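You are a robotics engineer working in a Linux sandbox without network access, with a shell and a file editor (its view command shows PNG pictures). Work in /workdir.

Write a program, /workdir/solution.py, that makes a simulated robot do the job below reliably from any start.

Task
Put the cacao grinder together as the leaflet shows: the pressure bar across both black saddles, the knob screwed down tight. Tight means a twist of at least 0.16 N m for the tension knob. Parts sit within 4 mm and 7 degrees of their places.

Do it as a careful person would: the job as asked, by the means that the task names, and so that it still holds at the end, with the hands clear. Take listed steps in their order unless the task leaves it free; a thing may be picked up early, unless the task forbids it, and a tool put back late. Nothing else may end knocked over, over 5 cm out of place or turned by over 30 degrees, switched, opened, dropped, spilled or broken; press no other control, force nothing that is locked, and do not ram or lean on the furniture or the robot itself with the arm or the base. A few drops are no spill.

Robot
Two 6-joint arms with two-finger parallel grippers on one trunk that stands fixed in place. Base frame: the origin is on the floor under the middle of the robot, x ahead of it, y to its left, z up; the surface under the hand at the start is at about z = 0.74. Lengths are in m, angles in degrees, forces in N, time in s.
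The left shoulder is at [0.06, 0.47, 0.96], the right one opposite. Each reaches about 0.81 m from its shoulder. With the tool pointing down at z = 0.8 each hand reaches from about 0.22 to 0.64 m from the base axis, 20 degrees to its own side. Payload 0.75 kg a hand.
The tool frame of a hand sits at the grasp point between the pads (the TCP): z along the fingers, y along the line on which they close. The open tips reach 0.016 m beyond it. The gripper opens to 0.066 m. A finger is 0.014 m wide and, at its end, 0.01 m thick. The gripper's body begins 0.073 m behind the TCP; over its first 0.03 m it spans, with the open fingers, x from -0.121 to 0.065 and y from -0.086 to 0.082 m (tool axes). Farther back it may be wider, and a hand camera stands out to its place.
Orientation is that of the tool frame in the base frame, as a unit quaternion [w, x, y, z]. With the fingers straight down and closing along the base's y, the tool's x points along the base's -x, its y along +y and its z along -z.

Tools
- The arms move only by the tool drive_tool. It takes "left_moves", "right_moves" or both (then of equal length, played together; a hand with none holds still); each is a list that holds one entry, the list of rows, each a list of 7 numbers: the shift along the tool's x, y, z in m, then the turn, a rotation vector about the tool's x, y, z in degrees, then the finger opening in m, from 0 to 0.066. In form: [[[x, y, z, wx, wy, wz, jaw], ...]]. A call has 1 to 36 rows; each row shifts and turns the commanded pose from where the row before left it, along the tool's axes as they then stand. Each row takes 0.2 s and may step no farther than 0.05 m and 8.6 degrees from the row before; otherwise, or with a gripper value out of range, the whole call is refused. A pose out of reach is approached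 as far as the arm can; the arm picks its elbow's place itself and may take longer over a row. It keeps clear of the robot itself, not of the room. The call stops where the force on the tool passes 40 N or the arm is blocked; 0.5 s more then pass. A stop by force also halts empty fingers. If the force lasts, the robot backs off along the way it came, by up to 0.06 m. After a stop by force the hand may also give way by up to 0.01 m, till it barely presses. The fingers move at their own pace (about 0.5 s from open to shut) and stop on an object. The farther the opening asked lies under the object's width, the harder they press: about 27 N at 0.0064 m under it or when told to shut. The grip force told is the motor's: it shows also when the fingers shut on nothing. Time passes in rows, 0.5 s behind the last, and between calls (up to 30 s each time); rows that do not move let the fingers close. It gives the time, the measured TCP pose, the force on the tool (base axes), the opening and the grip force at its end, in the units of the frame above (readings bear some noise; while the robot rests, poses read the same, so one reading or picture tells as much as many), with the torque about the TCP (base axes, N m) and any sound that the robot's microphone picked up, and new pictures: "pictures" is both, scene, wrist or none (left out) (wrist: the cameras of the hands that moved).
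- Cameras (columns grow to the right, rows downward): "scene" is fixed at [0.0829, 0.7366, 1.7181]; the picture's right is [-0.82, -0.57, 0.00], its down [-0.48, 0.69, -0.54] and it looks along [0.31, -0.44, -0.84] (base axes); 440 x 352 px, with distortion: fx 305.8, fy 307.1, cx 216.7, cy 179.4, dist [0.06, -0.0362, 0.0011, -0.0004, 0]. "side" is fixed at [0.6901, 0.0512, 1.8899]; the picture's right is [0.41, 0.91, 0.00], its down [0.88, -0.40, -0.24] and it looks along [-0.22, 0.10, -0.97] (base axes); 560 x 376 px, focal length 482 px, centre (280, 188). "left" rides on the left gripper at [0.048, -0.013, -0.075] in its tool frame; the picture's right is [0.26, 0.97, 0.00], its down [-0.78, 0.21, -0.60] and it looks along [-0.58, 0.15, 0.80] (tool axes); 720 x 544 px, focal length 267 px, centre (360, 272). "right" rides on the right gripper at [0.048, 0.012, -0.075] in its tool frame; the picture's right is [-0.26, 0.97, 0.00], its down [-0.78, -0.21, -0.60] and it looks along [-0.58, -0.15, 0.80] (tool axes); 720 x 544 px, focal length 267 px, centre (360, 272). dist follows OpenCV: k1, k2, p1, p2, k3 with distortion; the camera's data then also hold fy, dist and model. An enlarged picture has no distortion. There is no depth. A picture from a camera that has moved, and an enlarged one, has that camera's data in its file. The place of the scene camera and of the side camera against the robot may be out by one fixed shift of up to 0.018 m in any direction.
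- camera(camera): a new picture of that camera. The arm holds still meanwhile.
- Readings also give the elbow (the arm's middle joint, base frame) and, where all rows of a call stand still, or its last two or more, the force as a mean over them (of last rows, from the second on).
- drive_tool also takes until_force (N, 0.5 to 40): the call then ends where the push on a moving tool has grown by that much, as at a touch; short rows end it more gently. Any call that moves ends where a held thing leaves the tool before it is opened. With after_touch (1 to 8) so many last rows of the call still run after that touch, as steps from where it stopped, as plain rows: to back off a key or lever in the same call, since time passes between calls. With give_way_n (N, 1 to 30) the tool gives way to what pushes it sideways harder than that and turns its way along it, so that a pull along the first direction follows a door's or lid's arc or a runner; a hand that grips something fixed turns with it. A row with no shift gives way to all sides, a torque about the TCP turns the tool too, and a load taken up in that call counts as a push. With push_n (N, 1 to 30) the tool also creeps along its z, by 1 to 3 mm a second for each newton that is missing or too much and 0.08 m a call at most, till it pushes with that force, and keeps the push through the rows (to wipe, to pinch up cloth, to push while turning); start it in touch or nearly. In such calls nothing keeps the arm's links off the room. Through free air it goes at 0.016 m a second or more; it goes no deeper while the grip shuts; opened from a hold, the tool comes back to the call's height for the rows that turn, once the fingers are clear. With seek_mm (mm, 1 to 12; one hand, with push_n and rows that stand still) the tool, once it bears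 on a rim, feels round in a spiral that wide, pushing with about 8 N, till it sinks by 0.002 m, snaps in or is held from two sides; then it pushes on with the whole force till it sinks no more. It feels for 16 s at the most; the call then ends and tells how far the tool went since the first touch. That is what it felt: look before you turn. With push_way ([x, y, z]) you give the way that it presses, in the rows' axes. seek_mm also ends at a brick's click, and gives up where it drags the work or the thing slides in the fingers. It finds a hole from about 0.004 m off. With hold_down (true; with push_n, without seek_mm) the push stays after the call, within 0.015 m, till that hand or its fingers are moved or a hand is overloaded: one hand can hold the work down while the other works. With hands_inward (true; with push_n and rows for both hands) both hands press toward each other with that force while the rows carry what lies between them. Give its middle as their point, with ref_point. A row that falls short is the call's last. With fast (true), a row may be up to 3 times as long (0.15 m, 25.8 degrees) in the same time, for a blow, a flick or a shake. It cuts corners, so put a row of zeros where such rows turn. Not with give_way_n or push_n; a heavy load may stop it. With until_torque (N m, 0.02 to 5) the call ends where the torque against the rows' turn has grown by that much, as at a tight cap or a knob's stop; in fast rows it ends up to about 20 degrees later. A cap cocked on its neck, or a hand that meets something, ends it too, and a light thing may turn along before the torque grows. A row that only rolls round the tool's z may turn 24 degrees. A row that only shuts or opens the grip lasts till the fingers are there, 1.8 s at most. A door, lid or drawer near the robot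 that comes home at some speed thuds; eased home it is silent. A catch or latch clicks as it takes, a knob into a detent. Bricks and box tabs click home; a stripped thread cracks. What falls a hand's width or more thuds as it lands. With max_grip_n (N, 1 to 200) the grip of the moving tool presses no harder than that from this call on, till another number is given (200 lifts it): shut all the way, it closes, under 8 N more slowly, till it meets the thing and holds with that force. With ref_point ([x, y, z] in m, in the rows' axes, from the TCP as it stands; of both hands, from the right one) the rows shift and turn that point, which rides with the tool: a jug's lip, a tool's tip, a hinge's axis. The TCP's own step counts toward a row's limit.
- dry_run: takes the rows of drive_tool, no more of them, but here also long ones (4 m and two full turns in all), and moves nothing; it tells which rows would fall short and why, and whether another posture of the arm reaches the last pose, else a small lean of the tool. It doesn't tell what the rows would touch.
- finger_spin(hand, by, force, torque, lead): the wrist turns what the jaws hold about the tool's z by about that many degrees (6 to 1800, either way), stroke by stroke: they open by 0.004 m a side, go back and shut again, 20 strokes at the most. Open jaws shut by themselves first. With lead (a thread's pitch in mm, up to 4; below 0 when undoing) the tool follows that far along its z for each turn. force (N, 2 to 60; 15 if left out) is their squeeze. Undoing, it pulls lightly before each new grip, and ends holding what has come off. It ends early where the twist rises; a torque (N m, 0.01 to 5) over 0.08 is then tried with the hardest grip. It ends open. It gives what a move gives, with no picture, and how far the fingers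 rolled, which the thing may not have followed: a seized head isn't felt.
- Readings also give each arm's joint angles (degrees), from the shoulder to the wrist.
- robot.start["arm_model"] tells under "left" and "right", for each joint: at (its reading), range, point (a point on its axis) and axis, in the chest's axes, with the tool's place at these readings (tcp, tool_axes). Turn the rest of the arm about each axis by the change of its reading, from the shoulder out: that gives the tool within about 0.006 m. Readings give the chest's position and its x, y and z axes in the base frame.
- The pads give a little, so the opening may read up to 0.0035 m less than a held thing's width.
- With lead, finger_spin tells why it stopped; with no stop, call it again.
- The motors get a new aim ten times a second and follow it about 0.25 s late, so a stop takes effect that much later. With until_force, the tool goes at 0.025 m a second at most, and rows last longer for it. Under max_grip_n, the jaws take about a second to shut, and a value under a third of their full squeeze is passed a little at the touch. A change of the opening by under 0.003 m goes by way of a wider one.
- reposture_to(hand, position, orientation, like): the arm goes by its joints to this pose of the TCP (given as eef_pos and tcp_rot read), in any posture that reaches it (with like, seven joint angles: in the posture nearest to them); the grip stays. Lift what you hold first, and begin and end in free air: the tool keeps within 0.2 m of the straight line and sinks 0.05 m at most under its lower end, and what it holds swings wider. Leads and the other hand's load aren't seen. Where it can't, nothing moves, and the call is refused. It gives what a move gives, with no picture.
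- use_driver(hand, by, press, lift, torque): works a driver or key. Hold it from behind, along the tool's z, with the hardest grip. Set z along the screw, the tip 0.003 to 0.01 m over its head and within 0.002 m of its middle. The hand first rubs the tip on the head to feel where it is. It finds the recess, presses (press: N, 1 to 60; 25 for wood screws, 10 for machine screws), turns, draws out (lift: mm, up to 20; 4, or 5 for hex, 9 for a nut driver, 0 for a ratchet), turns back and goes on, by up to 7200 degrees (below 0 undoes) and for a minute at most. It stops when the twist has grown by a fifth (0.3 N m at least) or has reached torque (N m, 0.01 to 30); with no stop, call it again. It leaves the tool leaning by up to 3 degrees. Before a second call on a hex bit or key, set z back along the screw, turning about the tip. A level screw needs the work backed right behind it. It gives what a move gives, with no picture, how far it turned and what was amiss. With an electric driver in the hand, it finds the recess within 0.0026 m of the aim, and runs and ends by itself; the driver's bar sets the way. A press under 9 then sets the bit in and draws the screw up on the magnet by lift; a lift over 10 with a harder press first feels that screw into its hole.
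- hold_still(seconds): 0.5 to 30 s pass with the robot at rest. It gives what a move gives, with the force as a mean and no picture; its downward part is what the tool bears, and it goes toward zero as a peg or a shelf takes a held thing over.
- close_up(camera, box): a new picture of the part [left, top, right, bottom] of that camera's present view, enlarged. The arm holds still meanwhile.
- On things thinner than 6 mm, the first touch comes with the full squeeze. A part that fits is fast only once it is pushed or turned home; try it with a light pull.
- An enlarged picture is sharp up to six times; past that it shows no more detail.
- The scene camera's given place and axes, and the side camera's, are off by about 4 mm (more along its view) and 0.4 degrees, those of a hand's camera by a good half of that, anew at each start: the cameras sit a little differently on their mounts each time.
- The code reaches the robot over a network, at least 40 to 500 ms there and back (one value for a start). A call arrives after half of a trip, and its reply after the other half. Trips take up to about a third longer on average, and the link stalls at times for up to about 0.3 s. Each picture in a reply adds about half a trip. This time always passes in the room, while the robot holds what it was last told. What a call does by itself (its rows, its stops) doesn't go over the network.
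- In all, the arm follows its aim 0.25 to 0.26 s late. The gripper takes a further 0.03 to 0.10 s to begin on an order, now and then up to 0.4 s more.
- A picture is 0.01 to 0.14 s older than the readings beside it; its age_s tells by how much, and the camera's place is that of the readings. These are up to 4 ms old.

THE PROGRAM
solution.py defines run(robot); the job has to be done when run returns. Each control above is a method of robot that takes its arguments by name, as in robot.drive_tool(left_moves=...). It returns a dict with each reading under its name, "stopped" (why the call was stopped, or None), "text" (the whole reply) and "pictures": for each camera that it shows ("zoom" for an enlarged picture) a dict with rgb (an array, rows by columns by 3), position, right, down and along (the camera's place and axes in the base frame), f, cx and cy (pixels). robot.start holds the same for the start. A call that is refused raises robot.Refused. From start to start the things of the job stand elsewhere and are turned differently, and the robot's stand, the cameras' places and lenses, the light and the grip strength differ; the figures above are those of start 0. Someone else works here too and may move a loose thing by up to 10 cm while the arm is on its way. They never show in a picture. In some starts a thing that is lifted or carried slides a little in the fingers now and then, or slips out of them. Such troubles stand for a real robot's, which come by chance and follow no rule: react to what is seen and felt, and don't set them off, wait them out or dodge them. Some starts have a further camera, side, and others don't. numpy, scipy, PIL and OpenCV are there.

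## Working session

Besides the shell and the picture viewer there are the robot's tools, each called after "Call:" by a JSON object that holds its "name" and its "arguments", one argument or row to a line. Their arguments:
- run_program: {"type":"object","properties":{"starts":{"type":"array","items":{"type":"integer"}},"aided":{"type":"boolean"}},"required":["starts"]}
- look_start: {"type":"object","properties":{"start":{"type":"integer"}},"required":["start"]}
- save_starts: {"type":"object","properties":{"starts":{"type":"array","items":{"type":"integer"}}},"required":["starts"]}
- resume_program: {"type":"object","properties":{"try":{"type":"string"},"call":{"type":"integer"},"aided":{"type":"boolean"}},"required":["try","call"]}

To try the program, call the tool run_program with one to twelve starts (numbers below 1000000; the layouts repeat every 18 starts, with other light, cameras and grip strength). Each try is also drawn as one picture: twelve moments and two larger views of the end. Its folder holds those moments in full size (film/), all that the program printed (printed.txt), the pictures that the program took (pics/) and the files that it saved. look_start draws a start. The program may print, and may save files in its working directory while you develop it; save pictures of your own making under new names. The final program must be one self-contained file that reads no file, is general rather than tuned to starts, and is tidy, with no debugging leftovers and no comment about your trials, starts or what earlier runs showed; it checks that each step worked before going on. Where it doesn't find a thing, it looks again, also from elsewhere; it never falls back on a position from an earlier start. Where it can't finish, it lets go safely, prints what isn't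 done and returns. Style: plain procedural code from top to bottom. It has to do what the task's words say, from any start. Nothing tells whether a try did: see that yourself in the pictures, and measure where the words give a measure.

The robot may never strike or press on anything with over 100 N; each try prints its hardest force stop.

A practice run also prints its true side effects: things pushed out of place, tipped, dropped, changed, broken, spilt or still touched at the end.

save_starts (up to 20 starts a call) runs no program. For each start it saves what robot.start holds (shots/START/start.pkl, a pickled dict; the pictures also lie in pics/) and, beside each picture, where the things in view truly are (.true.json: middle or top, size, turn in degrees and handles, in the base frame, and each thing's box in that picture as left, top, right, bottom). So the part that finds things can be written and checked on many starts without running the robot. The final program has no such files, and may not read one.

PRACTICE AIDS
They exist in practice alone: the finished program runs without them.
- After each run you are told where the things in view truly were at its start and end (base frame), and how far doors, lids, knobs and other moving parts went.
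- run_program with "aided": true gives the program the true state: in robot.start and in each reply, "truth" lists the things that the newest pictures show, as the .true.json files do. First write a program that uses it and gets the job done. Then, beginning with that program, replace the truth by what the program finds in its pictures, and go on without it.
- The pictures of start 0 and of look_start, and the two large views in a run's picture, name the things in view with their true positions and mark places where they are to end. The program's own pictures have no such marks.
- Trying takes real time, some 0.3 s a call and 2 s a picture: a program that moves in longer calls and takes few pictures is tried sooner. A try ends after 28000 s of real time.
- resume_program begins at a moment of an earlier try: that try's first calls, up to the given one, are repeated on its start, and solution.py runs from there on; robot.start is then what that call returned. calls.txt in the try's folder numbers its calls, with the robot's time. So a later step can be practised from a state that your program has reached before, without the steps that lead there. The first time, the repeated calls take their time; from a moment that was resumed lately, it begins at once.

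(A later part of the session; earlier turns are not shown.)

```bash
cd /workdir; L=runs/051_start106/log.txt; grep -E "FOUND|PLAN|FIXT" $L | cut -c1-360 | head -7; awk '/PLAN scraper/{c++} c==1' $L | head -44 | cut -c1-170; grep close_up runs/051_start106/calls.txt | awk '$1>228 && $1<290{printf "%s ",$1}'
```

```text
[147 186] FIXTURES [('holder', array([ 612., -102.,  774.])), ('rest', array([414., 559., 758.]))]
[147 186] FOUND ['leaf [825 304] 0.00', 'seat [387 369] 0.77', 'scra [ 416 -113] 0.81', 'seat [437 383] 0.77', 'knob [360 123] 0.83', 'bar [421   2] 0.73', 'scra [719 108] 0.74', 'ring [433 432] 0.64', 'sadd [ 532 -109] 0.78', 'sadd [ 638 -180] 0.83', 'runn [427 722] 0.55', 'runn [365 474] 0.33', 'spri [369 316] 0.71'] missing []
[171 248] PLAN runner left 6.2 relay tilt 20 -45 w 52 from [427. 722. 766.] to [489. 629. 780.] cpu 125
[228 395] PLAN scraper left 31.8 relay tilt -53 34 w 46 from [719. 108. 779.] to [442.  74. 773.] cpu 161
[265 462] FOUND [] missing ['scraper']
[285 492] PLAN drum left 4.1 final tilt 45 45 w 32 from [600. 526. 790.] to [526. 267. 869.] cpu 183
[330 589] PLAN ring left 0.8 final tilt 0 0 w 32 from [433. 432. 758.] to [526. 267. 889.] cpu 188
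[228 395] PLAN scraper left 31.8 relay tilt -53 34 w 46 from [719. 108. 779.] to [442.  74. 773.] cpu 161
[230 411]   travel left True [-0.4 -0.1  5.9] [-0.1 -0.   0.1] q [ 31.  61.  37. -16.  32.  11.]
[232 412]   lying scraper [ 1.4 -0.5 -0.2] [ 0.  -0.  -0.7] vs flat [ 0.  -0.  -0.2] [ 0.  0. -0.] 0.7
[233 415]    vert z 836.5 [-1.8 -0.1 -2.6] F [-13.4, 8.3, 4.6] w 54.6 lag [-0.1 -0.6 -0.3 -0.1 -0.8  0.1]
[234 416]   settle [-1.8 -0.1 -2.6] -> [-0.6 -0.4 -1.3] [0.2 0.1 0.1] 1
[235 418]    vert z 822.0 [-0.3 -2.2  1.3] F [-19.1, 13.8, 4.2] w 54.6 lag [-0.1 -0.7 -0.3 -0.5 -0.8  0.5]
[241 425]   settle [-0.3 -2.2  2.8] -> [-1.1  0.   0.2] [1.1 0.8 0.1] 6
[243 431]   jaw 0  [(13.8, 6.8), (12.9, 31.2)]
[244 432]   jaw 55.0 54.9 0.0
[245 435]    vert z 881.2 [-0.9 -1.  -2.8] F [3.6, -2.4, -6.3] w 54.9 lag [ 0.  -3.3 -0.7 -0.3  0.   0.4]
[245 435]  pick missed
[251 440]   crept [ 0.4 -0.4  3.7]
[253 445]   travel left True [-1.2 -1.8 -3.1] [ 0.2  0.2 -0.3] q [21. 50. 36. 17. 73. 72.]
[257 448]   look_at [721. 107. 754.] 120 2
[259 453]   order moved [-1.  -0.1 -0.1]
[259 453]   travel left True [ 2.5  0.9 -3.4] [0.  0.4 0. ] q [ -0. -21. 105.  -0.  97.  -0.]
[261 458]   order moved [0.4 1.  0.6]
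[261 458]   travel right True [ 0.5 -0.7 12.6] [ 0.5 -0.7 -0.2] q [36. 59. 30. 19. 51. 87.]
[265 462]   look_at [721. 107. 754.] 120 2
[265 462] FOUND [] missing ['scraper']
[267 470]   travel right True [ 3.1 -0.2 -2.4] [0.  0.4 0. ] q [ -0. -21. 104.  -0.  97.  -0.]
[269 476]   order moved [-1.4  0.9 -4.8]
[269 476]   travel left True [ 0.3  0.5 -4.3] [0.2 0.2 0. ] q [ 31.  54.  41.  -3.  57. 116.]
[273 479]   crept [-0.6 -0.1 -1.2]
[275 481]   look_at [722.  94. 750.] 57 2
[277 485]   travel left True [-1.  -0.6  2. ] [ 0.1 -0.1 -0.1] q [ 18.  50.  59.  41.  46. 108.]
[283 490]   crept [-0.5  0.5 -2.3]
[285 492]   crept [ 0.   0.1 -0.6]
[285 492]   look_at [722.  94. 750.] 57 2
[285 492]   refit scraper [ 0.9 -0.3 -0.7] [ 0.1 -0.5 -0.1] 0.57
[285 492]   refit scraper [-0.1  0.6 -0.1] [-0.9  0.9 -0.5] 0.59
[285 492]   refit scraper [ 0.5 -0.2 -1.8] [ 1.5 -3.   0.2] 0.53
[285 492]   refit scraper [-0.6  1.  -1.4] [ 3.4 -0.6  0.4] 0.59
[285 492] INSPECT [722.  94. 740.] ['scraper'] -> []
[285 492] TROUBLE scraper missed  [731, 108, 745, 85, 162.0]
[285 492] CHECKPOINT 285 {'step': 0}
[285 492] PLAN drum left 4.1 final tilt 45 45 w 32 from [600. 526. 790.] to [526. 267. 869.] cpu 183
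[288 522]   travel left True [-1.  -2.8 -2.2] [-0.4  0.  -0.2] q [  5.  27. 105. -74.  27. -89.]
[290 524]   crept [-0.1 -0.  -0.7]
[290 524]   lying drum [-0.   0.2  0. ] [ 0.  -0.  -2.4] vs flat [0. 0. 0.] [ 0.  0. -0.] 0.61
[291 526]    vert z 818.3 [-1.7 -2.4 -0.4] F [-7.2, -0.2, 5.3] w 40.5 lag [-0.2 -0.1 -0.4 -1.4 -0.4  1.3]
[293 529]   settle [-1.7 -2.4 -0.4] -> [0.3 1.1 0.8] [ 0.1 -0.2 -0.1] 2
[294 531]    vert z 803.8 [ 0.4 -1.   1. ] F [-3.7, -0.9, 3.9] w 40.5 lag [-0.  -0.1 -0.4  0.5  0.1 -0.5]
[300 538]   settle [ 0.4 -1.   2.5] -> [ 0.6 -0.7  0.5] [ 0.7 -0.6 -0.1] 6
231 246 248 250 254 256 262 264 270 272 274 278 280 282 284 289 
```

```bash
cd /workdir; ls; ls runs | tail -20; cat dev/t22.py; cat dev/pic.py; cat dev/brief.sh
```

```text
bak
dev
ov.py
pics
runs
shots
solution.py
src
start0
tr.py
048_start72
048_start73
048_start87
048_start88
048_start89
049_start100
049_start101
049_start102
049_start103
049_start104
050_start104
050_start90
050_start91
050_start92
050_start93
051_start105
051_start106
051_start107
051_start108
051_start122
from common import *
import common,re
def go(run,calls,name):
    V,things,more=looks(run,*calls); it=iter(V)
    common.look_at=lambda *a:next(it); t0=time.process_time()
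    n=len(things); inspect([],things,more['point']-0.01*UP,name); print(run,calls,name,[(t['name'],middle(t),t['pose'][2,:3],round(t['share'],2)) for t in things[n:]],round(time.process_time()-t0),flush=True)
for f in sorted(glob.glob('/workdir/runs/04[3-8]*/log.txt')+glob.glob('/workdir/runs/050*/log.txt')):
    run=f.split('/')[-2]; fs=sorted(int(os.path.basename(x).split('_')[0]) for x in glob.glob(f'/workdir/runs/{run}/cases/*_look.pkl')); k=0
    for l in open(f):
        m=re.match(r"\[(\d+) \d+\] INSPECT \[.*?\] (\[.*?\]) -> \[\]",l)
        if m and k<6:
            k+=1; calls=[x for x in fs if x<=int(m[1])][-2:]
            try: go(run,calls,eval(m[2]))
            except Exception as e: print(run,calls,'ERR',repr(e))
"""pic.py RUN call call ... : montage of the pictures taken at these calls (oNNN: overlays)"""
import sys,cv2,glob,os,numpy as np
run=sys.argv[1]; ims=[]
zooms=sorted(glob.glob(f'/workdir/runs/{run}/pics/*_zoom.png'),key=lambda f:int(os.path.basename(f).split('_')[0]))
calls=[int(l.split()[0]) for l in open(f'/workdir/runs/{run}/calls.txt') if 'close_up' in l]
for c in sys.argv[2:]:
    fs=glob.glob(f'/workdir/runs/{run}/ov/{int(c[1:]):03d}_*') if c[0]=='o' else [zooms[calls.index(int(c))]]
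    for f in sorted(fs):
        im=cv2.imread(f); im=cv2.resize(im,(480,363),interpolation=cv2.INTER_AREA); cv2.putText(im,c+' '+os.path.basename(f)[:-4],(4,16),0,.55,(0,255,255),2); ims.append(im)
n=min(len(ims),3); ims+=[ims[0]*0]*(-len(ims)%n)
cv2.imwrite('/tmp/a.png',np.vstack([np.hstack(ims[i:i+n]) for i in range(0,len(ims),n)]))
#!/bin/bash
# usage: brief.sh RUN ; only the noteworthy lines
for d in $(ls -d /workdir/runs/$1*); do echo "== $d done=$(grep -c 'DONE.*seated' $d/log.txt) relays=$(grep -c 'PLAN.*relay' $d/log.txt) felt=$(grep -c felt $d/log.txt)"; grep -v "torque grew" $d/log.txt | grep -E -A0 "TROUBLE|DRAG|SQUARE|GAVE|EXCEPTION|Error|STOPPED|SOUND|END|SCREW|THREAD F|NOT HOME|LAY DOWN|BIG AGAIN|PULL|INSPECT|missing \['|DONE [a-z]+  +(\[|$)" | grep -v "^--" | cut -c1-${2:-150}; done
```

```bash
cd /workdir; cat src/p9_main.py
```

```text
# ---------------------------------------------------------------- searching

# Places of the hand, with its heading, slant and spin, from which the cameras take in the whole table.
SURVEY = {
    "left": [(0.33, 0.46, 1.05, 0, 0, 0), (0.45, 0.35, 1.05, -70, 25, 80), (0.33, 0.28, 1.06, 0, -5, 0),
             (0.33, 0, 1.05, -60, 15, -60), (0.4, 0.1, 1.05, 10, 20, -20), (0.5, 0.08, 1.05, -40, 28, -40),
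             (0.55, 0.3, 1.05, -20, 10, -20), (0.62, 0.14, 1.05, -30, 45, -150), (0.68, 0.42, 1.04, -5, 35, 160),
             (0.55, 0.62, 1.04, 0, 5, 0), (0.34, 0.68, 1.05, 10, 0, 10)],
    "right": [(0.33, -0.3, 1.05, 0, 0, 0), (0.33, -0.02, 1.05, 55, 12, 55), (0.4, -0.05, 1.05, 10, 25, 20),
              (0.52, -0.08, 1.05, 40, 28, 40), (0.55, -0.32, 1.04, 15, 5, 15), (0.64, -0.2, 1.05, 25, 40, 150),
              (0.42, -0.1, 1.05, 80, 25, -60)],
}


def board_end(arm, views):
    """How far to the left the board goes; a wall may stand close beyond it."""
    balance_colours(arm, views)
    green = np.uint8(mean_from_above(views, BOARD_TOP)[0][..., 1] > 0.5)
    return np.percentile(GRID[cv2.morphologyEx(green, cv2.MORPH_OPEN, np.ones((8, 8))) > 0][:, 1], 99)


def survey(arms, drawn_back):
    """Wide and enlarged views of the table from high above it. The arms start and end parked."""
    wide, sharp = [], []
    for arm in arms:
        arm["jaw"] = OPEN
        for x, y, z, heading, slant, spin in SURVEY[arm["hand"]]:
            place = x - drawn_back, y if y < 0.5 else min(y, board_end(arm, wide) - 0.02), z
            follow(arm, [solve(arm["side"], frame(rot(z=heading) @ rot(y=-slant) @ DOWN @ rot(z=spin), place))], rest=2)
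            wide.append(take_picture(arm))
            sharp += [enlarged(arm, box) for box in ((20, 0, 380, 272), (340, 0, 700, 272))]
        follow(arm, [ready_joints(arm)])
    return wide, sharp


def first_look(arms):
    """Calibrates the arms and gives the things on the table; none if the big ones are not found."""
    for drawn_back in (0, 0.03, 0.015):
        for arm in arms:
            arm["errors"] = USUAL_ERRORS
            sync(arm, ready_joints(arm))
        wide, sharp = survey(arms, drawn_back)
        for arm in arms:
            own = [view for view in wide if view["arm"] is arm]
            find_fingers(arm, own)
            balance_colours(arm, [place_view(view) for view in own])
        sharp = [place_view(view) for view in sharp]
        things, sightings = map_big_things(arms, wide, sharp)
        if all(sum(seen["thing"] is thing and seen["miss"] < 8 for seen in sightings) >= 3 for thing in things):
            face_front(named(things, "base")[0], wide, things)
            find_fixtures(wide, wide + sharp, things)
            search_views(arms, things, wide, sharp)
            if missing(things):
                search(arms, things)
            return things
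    return []


def forget(things, thing):
    things[:] = [other for other in things if other is not thing]


def inspect(arms, things, spot, names):
    """Looks closely at the spot from two sides, and adds the thing that lies or leans there if it is of these kinds.

    Close views may disagree a little on where it is, so it is enough if each of them alone shows it clearly."""
    board, views = named(things, "board")[0], []
    radius = 0.012 + max(SHAPES[name]["reach"] for name in names)
    for _ in range(2):
        views += look_at(arms, things, spot + 0.01 * UP, radius, views)[1:]
    for leaning, kinds, most in ((False, names, 0.5), (True, [name for name in names if name not in GRAINY], 0.42)):
        found = list(filter(None, (try_kind(name, spot, views, board, all_but(things), 0.28, leaning) for name in kinds)))
        for thing in found:
            alone = np.mean([refit(thing, [view], things, spread(2, 3), 3 * MM)[1] for view in views])
            thing["share"] = max(thing["share"], alone - 0.15)
        found.sort(key=doubt)
        if found and doubt(found[0]) < most and not any(overlap(found[0], other) for other in all_but(things)):
            things.append({**found[0], "sure": True})
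            return


def search_views(arms, things, wide, sharp):
    """Adds the missing things that the views show, with a closer look at doubtful ones and at unexplained spots."""
    board = named(things, "board")[0]
    find_parts(wide, wide + sharp, things)
    for thing in [thing for thing in loose(things) if "share" in thing and not thing.get("sure")]:
        if doubt(thing) > 0.36:
            forget(things, thing)
            inspect(arms, things, np.r_[middle(thing)[:2], surface_at(board, middle(thing))], [thing["name"]])
        thing["sure"] = True
    if missing(things):
        looks = 0
        for spot in promising_spots(*stand_out(wide, board, all_but(things)), board, all_but(things)):
            names = set(kinds_by_colour(spot, wide + sharp, all_but(things))) & set(missing(things))
            if names and looks < 8 and not covered(spot, all_but(things)):
                inspect(arms, things, spot, sorted(names))
                looks += 1


def search(arms, things):
    """Surveys the whole table anew for the missing parts."""
    park(arms, things)
    search_views(arms, things, *survey(arms, 0.02))


def find_big_again(arms, things, thing):
    """Looks around for the base, the drum or the cradle, and moves what rides on it along. Tells whether it is found."""
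    riders, views, found = riders_of(thing, things), [], [(np.eye(4), 0.0)]
    firm = [thing] + named(riders[1:], "drum")
    blockers = placed(all_but(things, *riders))
    for _ in range(2):
        views += look_at(arms, things, middle(thing) * [1, 1, 0] + (BOARD_TOP + 0.06) * UP, 0.12, views)[:1]
    guesses, yaws = [], range(-40, 41, 10) if thing["name"] == "base" else range(0, RESTS[thing["name"]][0][1], 10)
    for view, yaw in itertools.product(views, yaws):
        motion = upright(thing["pose"], BOARD_TOP) @ turn(z=yaw) @ inv(thing["pose"])
        scene = [(shape, motion @ T) for shape, T in placed(firm)]
        guesses += [(score, slide @ motion) for score, slide in slide_search(view, scene, 0.12, blockers)]
    for _, motion in sorted(guesses, key=lambda guess: -guess[0])[:4]:
        for reach in (0.02, 0.005):
            motion = upright(motion @ thing["pose"], BOARD_TOP) @ inv(thing["pose"])
            scene = [(shape, motion @ T) for shape, T in placed(firm)]
            step, share, _ = fit(views, scene, spread((30, 30, 1), (0.2, 0.2, 10)), reach, blockers)
            motion = step @ motion
        found.append((motion, share))
    motion, share = max(found, key=lambda pair: pair[1])
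    for rider in riders if share > 0.4 else ():
        rider["pose"] = motion @ rider["pose"]
    return share > 0.4


def find_again(arms, things, thing):
    """Looks for a loose thing that isn't where it was thought to be."""
    if thing["name"] in ("drum", "cradle"):
        find_big_again(arms, things, thing)
        return
    forget(things, thing)
    spot, wide, sharp = middle(thing) * [1, 1, 0] + BOARD_TOP * UP, [], []
    for _ in range(2):
        views = look_at(arms, things, spot, 0.12, wide)
        wide, sharp = wide + views[:1], sharp + views[1:]
    if wide:
        search_views(arms, things, wide, sharp)


# ---------------------------------------------------------------- the job

def perched(thing, views, things):
    """The pose in which the views best show the part caught somewhere above its place, and its share of edges found."""
    shape, blockers, guesses = thing["shape"], placed(all_but(things, thing)), []
    for height, yaw in itertools.product(np.arange(0, 0.05, 0.008), range(0, 1 if thing["name"] in ROUND else 180, 12)):
        T = nudge(np.r_[0, 0, height, 0, 0, np.radians(yaw)], middle(thing)) @ thing["pose"]
        guesses += [(score, slide @ T) for score, slide in slide_search(views[0], [(shape, T)], 0.012, blockers)]
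    share, T = best_guess(shape, guesses, views[1:], views, blockers)
    if T is None:
        return thing["pose"], share
    motion, share = best_fit(views, [(shape, T)], spread(5, 10), 3 * MM, blockers)
    return motion @ T, share


def is_seated(arms, things, thing, goal, views):
    """Looks whether the part sits at the goal, from other sides too if these views don't show it there.

    If it is seen near the goal but out of place, that pose is kept. Gives None if it isn't seen at all."""
    before, thing["pose"], earlier = thing["pose"], goal, []
    needed = {"ring": 0.72, "runner": 0.42}.get(thing["name"], 0.46)
    for last in (False, False, False, True):
        views = earlier if last else views or look_at(arms, things, middle(thing), thing["shape"]["reach"] + 0.01, earlier)[1:]
        if not views:
            continue
        pose, share = perched(thing, views, things) if last else refit(thing, views, things, spread(2, 3), 3 * MM)
        coloured = thing["name"] not in LOOKS or has_its_colour({**thing, "pose": pose}, views, all_but(things, thing), 0.6)
        if coloured and share > needed:
            if thing["name"] in ROUND + ("runner",):
                pose = pose @ turn(z=rotvec(inv(pose) @ goal)[2])
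            distance, angle = gap(pose @ frame(p=thing["shape"]["middle"]), goal @ frame(p=thing["shape"]["middle"]))
            seated = distance < 4 * MM and angle < 7
            thing["pose"] = goal if seated and thing["name"] not in ("cradle", "runner") else pose
            return seated
        views, earlier = [], views + earlier
    thing["pose"] = before
    return None


def carry_out(plan, arms, things):
    """Makes one planned move, and keeps track of the part whatever becomes of it. Gives what went wrong, or None."""
    arm, thing = plan["arm"], plan["thing"]
    park(arms, things, but=arm)
    trouble = pick_up(plan, things) or put_down(plan, things)
    if not trouble and plan["final"] and thing["name"] == "knob":
        trouble = screw_down(arms, arm, thing, things)
        thing["seated"], thing["tight"] = trouble != "not there", not trouble
    elif not trouble:
        withdraw(arm, things, max(HOVER, plan["lift"] + 0.012))
    elif arm["held"] and holds(arm):
        lay_down(arm, arms, things)
    elif arm["held"]:
        withdraw(arm, things, HOVER)
    if trouble in ("seat not there", "stuck"):
        find_big_again(arms, things, named(things, "base")[0])
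    if trouble == "lies otherwise" or thing.get("seated"):
        return trouble
    if plan["final"] and thing["name"] != "knob" and norm((thing["pose"] - plan["to"])[:2, 3]) < 0.02:
        goal, views = shift(z=-plan["drop"]) @ plan["to"], [] if trouble else [take_picture(arm, corners_of(thing))]
        found = is_seated(arms, things, thing, goal, views)
        if found is False and views and follow_carrier(plan, views + [take_picture(arm)], things):
            found = is_seated(arms, things, thing, shift(z=-plan["drop"]) @ plan["to"], views)
        thing["seated"] = found
    elif trouble in ("not there", "slipped"):
        found = None
    else:
        found = check_lying(thing, [take_picture(arm, corners_of(thing))], things)
    if found is None:
        find_again(arms, things, thing)
    return trouble


def make_way(arms, things):
    """Sees to it that every part and every seat can be reached when its turn comes."""
    base, board = named(things, "base")[0], named(things, "board")[0]
    for _ in range(8):
        later, barring, tool = plan_pull(arms, things)
        may_roll_off = [runner for runner in loose(things, "runner") if surface_at(board, middle(runner)) == TABLE]
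        plans = (plan_move(arms, things, part, foreseen(later, part["name"])) for part in may_roll_off + barring)
        plan = next((plan for plan in plans if np.isfinite(plan["cost"])), None)
        if plan:
            carry_out(plan, arms, things)
        elif tool is not None and not barring:
            pull_base(arms, things, tool, (named(later, "base")[0]["pose"] - base["pose"])[:3, 3])
            find_big_again(arms, things, base)
        else:
            break
    for _ in range(8):
        plan = plan_fetch(arms, things)
        if not plan:
            break
        carry_out(plan, arms, things)


def fit_part(arms, things, name):
    """Brings one part of this kind to its seat. Tells whether it sits there."""
    troubles = []
    while len(troubles) < 14:
        if not loose(things, name):
            troubles += ["not found"] * 5
            search(arms, things)
            continue
        plan = min((plan_move(arms, things, part) for part in loose(things, name)), key=lambda option: option["cost"])
        if not np.isfinite(plan["cost"]) or troubles[-3:] == ["missed"] * 3:
            if not troubles or name in ("drum", "cradle") or not drag(arms, things, plan["thing"]):
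                find_again(arms, things, plan["thing"])
            troubles.append("out of reach")
            continue
        plan["insist"] = troubles[-2:] == ["lies otherwise"] * 2
        troubles.append(carry_out(plan, arms, things))
        if plan["thing"].get("seated"):
            if name == "scraper" and not loose(things, name):
                square_cradle(plan, arms, things)
            return True
    return False


def open_steps(things):
    return STEPS[sum(bool(thing.get("seated")) for thing in things):]


def work(arms, things):
    """Does what is left of the job, and ends with the hands empty and clear."""
    for arm in arms:
        sync(arm, arm["q"])
        if arm["held"]:
            lay_down(arm, arms, things)
    if not things:
        things += first_look(arms)
    if things:
        if open_steps(things) == STEPS:
            make_way(arms, things)
        for name in open_steps(things):
            if not fit_part(arms, things, name):
                break
        park(arms, things)


def run(robot):
    arms, things = [make_arm(robot, hand) for hand in ("left", "right")], []
    for _ in range(4):
        try:
            work(arms, things)
            break
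        except Exception as error:
            print("Interrupted:", error)
    if open_steps(things):
        print("Not done: these parts are not fitted:", ", ".join(open_steps(things)))
    elif not named(things, "knob")[0].get("tight"):
        print("Not done: the knob is not tight.")
    else:
        print("The grinder is put together and its knob is tight.")
```

```bash
cd /workdir; python dev/pic.py 051_start106 231 246 256 264 274 284; grep -n "" runs/051_start106/log.txt | sed -n 1,90p | cut -c1-220
```

```text
1:[2 2]   order moved [ 0.2  0.2 -1.3]
2:[3 4]   order moved [-64.3 271.   64.5]
3:[4 6]   order moved [  21.7 -399.6   41.2]
4:[23 32]   crept [-0.1 -0.2  0.6]
5:[44 54]   crept [ 0.8  0.6 -0.3]
6:[70 89]   crept [-0.1  0.5  2.2]
7:[74 92]   crept [-0.1  0.2  1.4]
8:[76 94] board end 700
9:[83 107]   crept [-0.3  0.6  2.2]
10:[87 110]   crept [-0.2 -0.   1.2]
11:[89 112] board end 694
12:[135 165]   crept [-0.   0.  -0.7]
13:[147 186] SURVEY
14:[147 186] BIG [('cradle', array([603.,  43.]), np.int64(17), 17), ('base', array([569., 259.]), np.int64(16), 16), ('drum', array([600., 526.]), np.int64(9), 9), ('board', array([528., 259.]), np.int64(31), 31)]
15:[147 186] FIXTURES [('holder', array([ 612., -102.,  774.])), ('rest', array([414., 559., 758.]))]
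16:[147 186] FOUND ['leaf [825 304] 0.00', 'seat [387 369] 0.77', 'scra [ 416 -113] 0.81', 'seat [437 383] 0.77', 'knob [360 123] 0.83', 'bar [421   2] 0.73', 'scra [719 108] 0.74', 'ring [433 432] 0.64', 'sadd [ 532 -10
17:[149 220]   travel left True [-0.3  0.9  5.3] [ 0.  -0.4  0. ] q [  6.  15. 109.  -3.  57. -30.]
18:[153 223]   look_at [433. 432. 764.] 28 2
19:[155 229]   travel left True [-0.5  0.2 -0.7] [-0.  -0.1 -0. ] q [  29.   27.  102.  -31.   71. -112.]
20:[159 233]   look_at [433. 432. 764.] 28 2
21:[159 233]   refit ring [ 0.5 -0.1  1.5] [-0.5 -0.7  0.1] 0.83
22:[159 233]   refit ring [-0.4  0.6  1.4] [0.3 0.2 0.1] 0.78
23:[159 233] INSPECT [433. 432. 754.] ['ring'] -> [('ring', array([433., 432., 758.]), np.float64(0.73))]
24:[161 237]   travel left True [ 0.4 -1.1 -2.2] [ 0.2  0.6 -0.5] q [ 17.   3. 132. -24.  46. -94.]
25:[165 241]   look_at [365. 474. 764.] 43 2
26:[167 244]   travel left True [-1.7 -0.8 -0.7] [ 0.3  0.2 -0.4] q [ -12.    7.  124.   15.   55. -119.]
27:[171 248]   look_at [365. 474. 764.] 43 2
28:[171 248]   refit runner [ 0.1  0.4 -0.7] [ 0.5 -0.2  0.3] 0.59
29:[171 248]   refit runner [ 0.1 -0.6  1. ] [-1.9  1.3 -0.4] 0.48
30:[171 248] INSPECT [365. 474. 754.] ['runner'] -> [('runner', array([366., 474., 780.]), np.float64(0.38))]
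31:[171 248] CHECKPOINT 171 {'step': -1}
32:[171 248] PLAN runner left 6.2 relay tilt 20 -45 w 52 from [427. 722. 766.] to [489. 629. 780.] cpu 125
33:[173 283]   travel left True [ 1.  -1.7  4.5] [ 0.2 -0.5 -0.4] q [-30.  40.  75. -10.  85. -16.]
34:[175 285]   lying runner [ 0.5  0.9 -0.4] [ 1.2  0.5 -3.1] vs flat [-0.   0.  -0.4] [ 0.  0. -0.] 0.49
35:[176 287]    vert z 786.7 [ 1.3 -0.9  0.2] F [3.6, 2.2, 4.2] w 61.0 lag [-0.1 -0.1 -0.1 -0.   0.  -0. ]
36:[178 289]   settle [ 1.3 -0.9  0.2] -> [-0.5 -0.  -2.5] [-0.  0.  0.] 2
37:[179 291]    vert z 772.2 [-0.5 -0.3 -0.3] F [-2.1, 0.1, 3.7] w 61.0 lag [ 0.1 -0.2 -0.4 -0.  -0.1  0. ]
38:[185 299]   settle [-0.5 -0.3  1.2] -> [-1.2 -0.9 -1.3] [-0.1  0.3 -0.1] 6
39:[187 302]   jaw 0  [(51.4, 6.5), (51.2, 30.8)]
40:[188 304]    vert z 831.5 [-0.3 -1.2 -1.7] F [-1.4, -0.3, -9.3] w 51.2 lag [-0.  -3.  -0.7 -0.2  0.5 -0.1]
41:[188 304]  pick None
42:[190 311]   travel left True [ 1.1 -0.9 -0.1] [-0.   0.1 -0.4] q [ -36.   32.  113.   71.   44. -133.]
43:[194 314]   crept [ 0.8  0.6 -0. ]
44:[194 314]   refit runner [ 0.4 -0.4  0.7] [0.5 0.9 0.3] 0.64
45:[194 314]   hold change (tool axes) [-0.7 -0.1 -0.1] [-0.2  1.  -0.2] True
46:[194 314]  over None
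47:[195 316]    vert z 793.0 [ 2.1 -0.3 -0.1] F [-2.5, -1.9, 2.4] w 51.2 lag [-0.2 -0.4 -0.2  0.5  0.2 -0.5]
48:[196 317]    vert z 788.0 [ 1.7 -0.9  0.3] F [-1.0, -1.1, 1.8] w 51.2 lag [-0.2 -0.4 -0.2  0.2  0.3 -0. ]
49:[197 318]    vert z 785.0 [ 0.6 -1.7  1.6] F [-4.6, -5.9, 4.5] w 51.2 lag [-0.2 -0.1 -0.2  0.7  0.2 -0.5]
50:[197 318]   lower [ 0.6 -1.7  1.6  0.1 -0.  -0.3] F [-4.6, -5.9, 4.5]
51:[198 320]   jaw 79.0 66.0 0.0
52:[199 322]    vert z 847.4 [-1.4 -1.2 -0.5] F [2.5, 0.6, -6.7] w 66.0 lag [ 0.  -2.2 -0.4  0.2  0.4  0.1]
53:[200 323]   jaw 66.0 66.0 0.0
54:[202 325]   crept [-0.   0.1  0.6]
55:[202 325]   lying runner [ 0.8 -1.5  1.3] [-0.4 -1.5 -1.2] vs flat [0. 0. 0.] [ 0. -0. -0.] 0.55
56:[202 325] DONE runner   [482, 628, 780, 52, 150.0]
57:[202 325] PULL [-45.   0.   0.] -52
58:[204 359]   travel left True [ 0.7 -0.5  0.4] [-0.  -0.2 -0. ] q [ 32.  26. 106. -93.  26. 105.]
59:[208 362]   crept [-0.7  0.3 -1.2]
60:[208 362]   carrier base [0.7 0.6 1.2] [-0.1  0.   0.5] True
61:[209 364]    vert z 847.4 [-0.2  0.6  0.5] F [1.7, 0.6, 3.8] w 34.0 lag [ 0.1 -0.1  0.2 -1.2  0.4  0.9]
62:[209 364]   settle [-0.2  0.6  0.5] -> [-0.2  0.6  0.5] [-0.1  0.2  0.3] 0
63:[210 365]   jaw 0 17.6 31.9
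64:[211 371]   pulled True [-41.7   8.9   1.7] [0.2 0.  1.6] [31.1, -6.5, -15.1]
65:[213 374]   jaw 66.0 65.6 0.1
66:[214 375]    vert z 887.3 [-2.8  1.6 -2. ] F [-2.3, -0.4, -6.3] w 65.6 lag [ 0.  -2.  -1.   0.2  0.1 -0.2]
67:[216 383]   travel left True [-1.9 -0.6 -0.7] [ 0.1  0.1 -0.4] q [ 34.  13.  79. -11.  78. 149.]
68:[220 386]   crept [0.6 0.  1.1]
69:[222 388]   look_at [527. 268. 814.] 120 2
70:[224 392]   travel left True [-1.4 -1.   2.6] [ 0.2 -0.3 -0.2] q [  2.  25.  66.  27.  90. 145.]
71:[228 395]   look_at [527. 268. 814.] 120 2
72:[228 395] BIG AGAIN base True [-0.4 -0.8 -0.3] [-0.   0.   0.9]
73:[228 395] PLAN scraper left 31.8 relay tilt -53 34 w 46 from [719. 108. 779.] to [442.  74. 773.] cpu 161
74:[230 411]   travel left True [-0.4 -0.1  5.9] [-0.1 -0.   0.1] q [ 31.  61.  37. -16.  32.  11.]
75:[232 412]   lying scraper [ 1.4 -0.5 -0.2] [ 0.  -0.  -0.7] vs flat [ 0.  -0.  -0.2] [ 0.  0. -0.] 0.7
76:[233 415]    vert z 836.5 [-1.8 -0.1 -2.6] F [-13.4, 8.3, 4.6] w 54.6 lag [-0.1 -0.6 -0.3 -0.1 -0.8  0.1]
77:[234 416]   settle [-1.8 -0.1 -2.6] -> [-0.6 -0.4 -1.3] [0.2 0.1 0.1] 1
78:[235 418]    vert z 822.0 [-0.3 -2.2  1.3] F [-19.1, 13.8, 4.2] w 54.6 lag [-0.1 -0.7 -0.3 -0.5 -0.8  0.5]
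79:[241 425]   settle [-0.3 -2.2  2.8] -> [-1.1  0.   0.2] [1.1 0.8 0.1] 6
80:[243 431]   jaw 0  [(13.8, 6.8), (12.9, 31.2)]
81:[244 432]   jaw 55.0 54.9 0.0
82:[245 435]    vert z 881.2 [-0.9 -1.  -2.8] F [3.6, -2.4, -6.3] w 54.9 lag [ 0.  -3.3 -0.7 -0.3  0.   0.4]
83:[245 435]  pick missed
84:[251 440]   crept [ 0.4 -0.4  3.7]
85:[253 445]   travel left True [-1.2 -1.8 -3.1] [ 0.2  0.2 -0.3] q [21. 50. 36. 17. 73. 72.]
86:[257 448]   look_at [721. 107. 754.] 120 2
87:[259 453]   order moved [-1.  -0.1 -0.1]
88:[259 453]   travel left True [ 2.5  0.9 -3.4] [0.  0.4 0. ] q [ -0. -21. 105.  -0.  97.  -0.]
89:[261 458]   order moved [0.4 1.  0.6]
90:[261 458]   travel right True [ 0.5 -0.7 12.6] [ 0.5 -0.7 -0.2] q [36. 59. 30. 19. 51. 87.]
```

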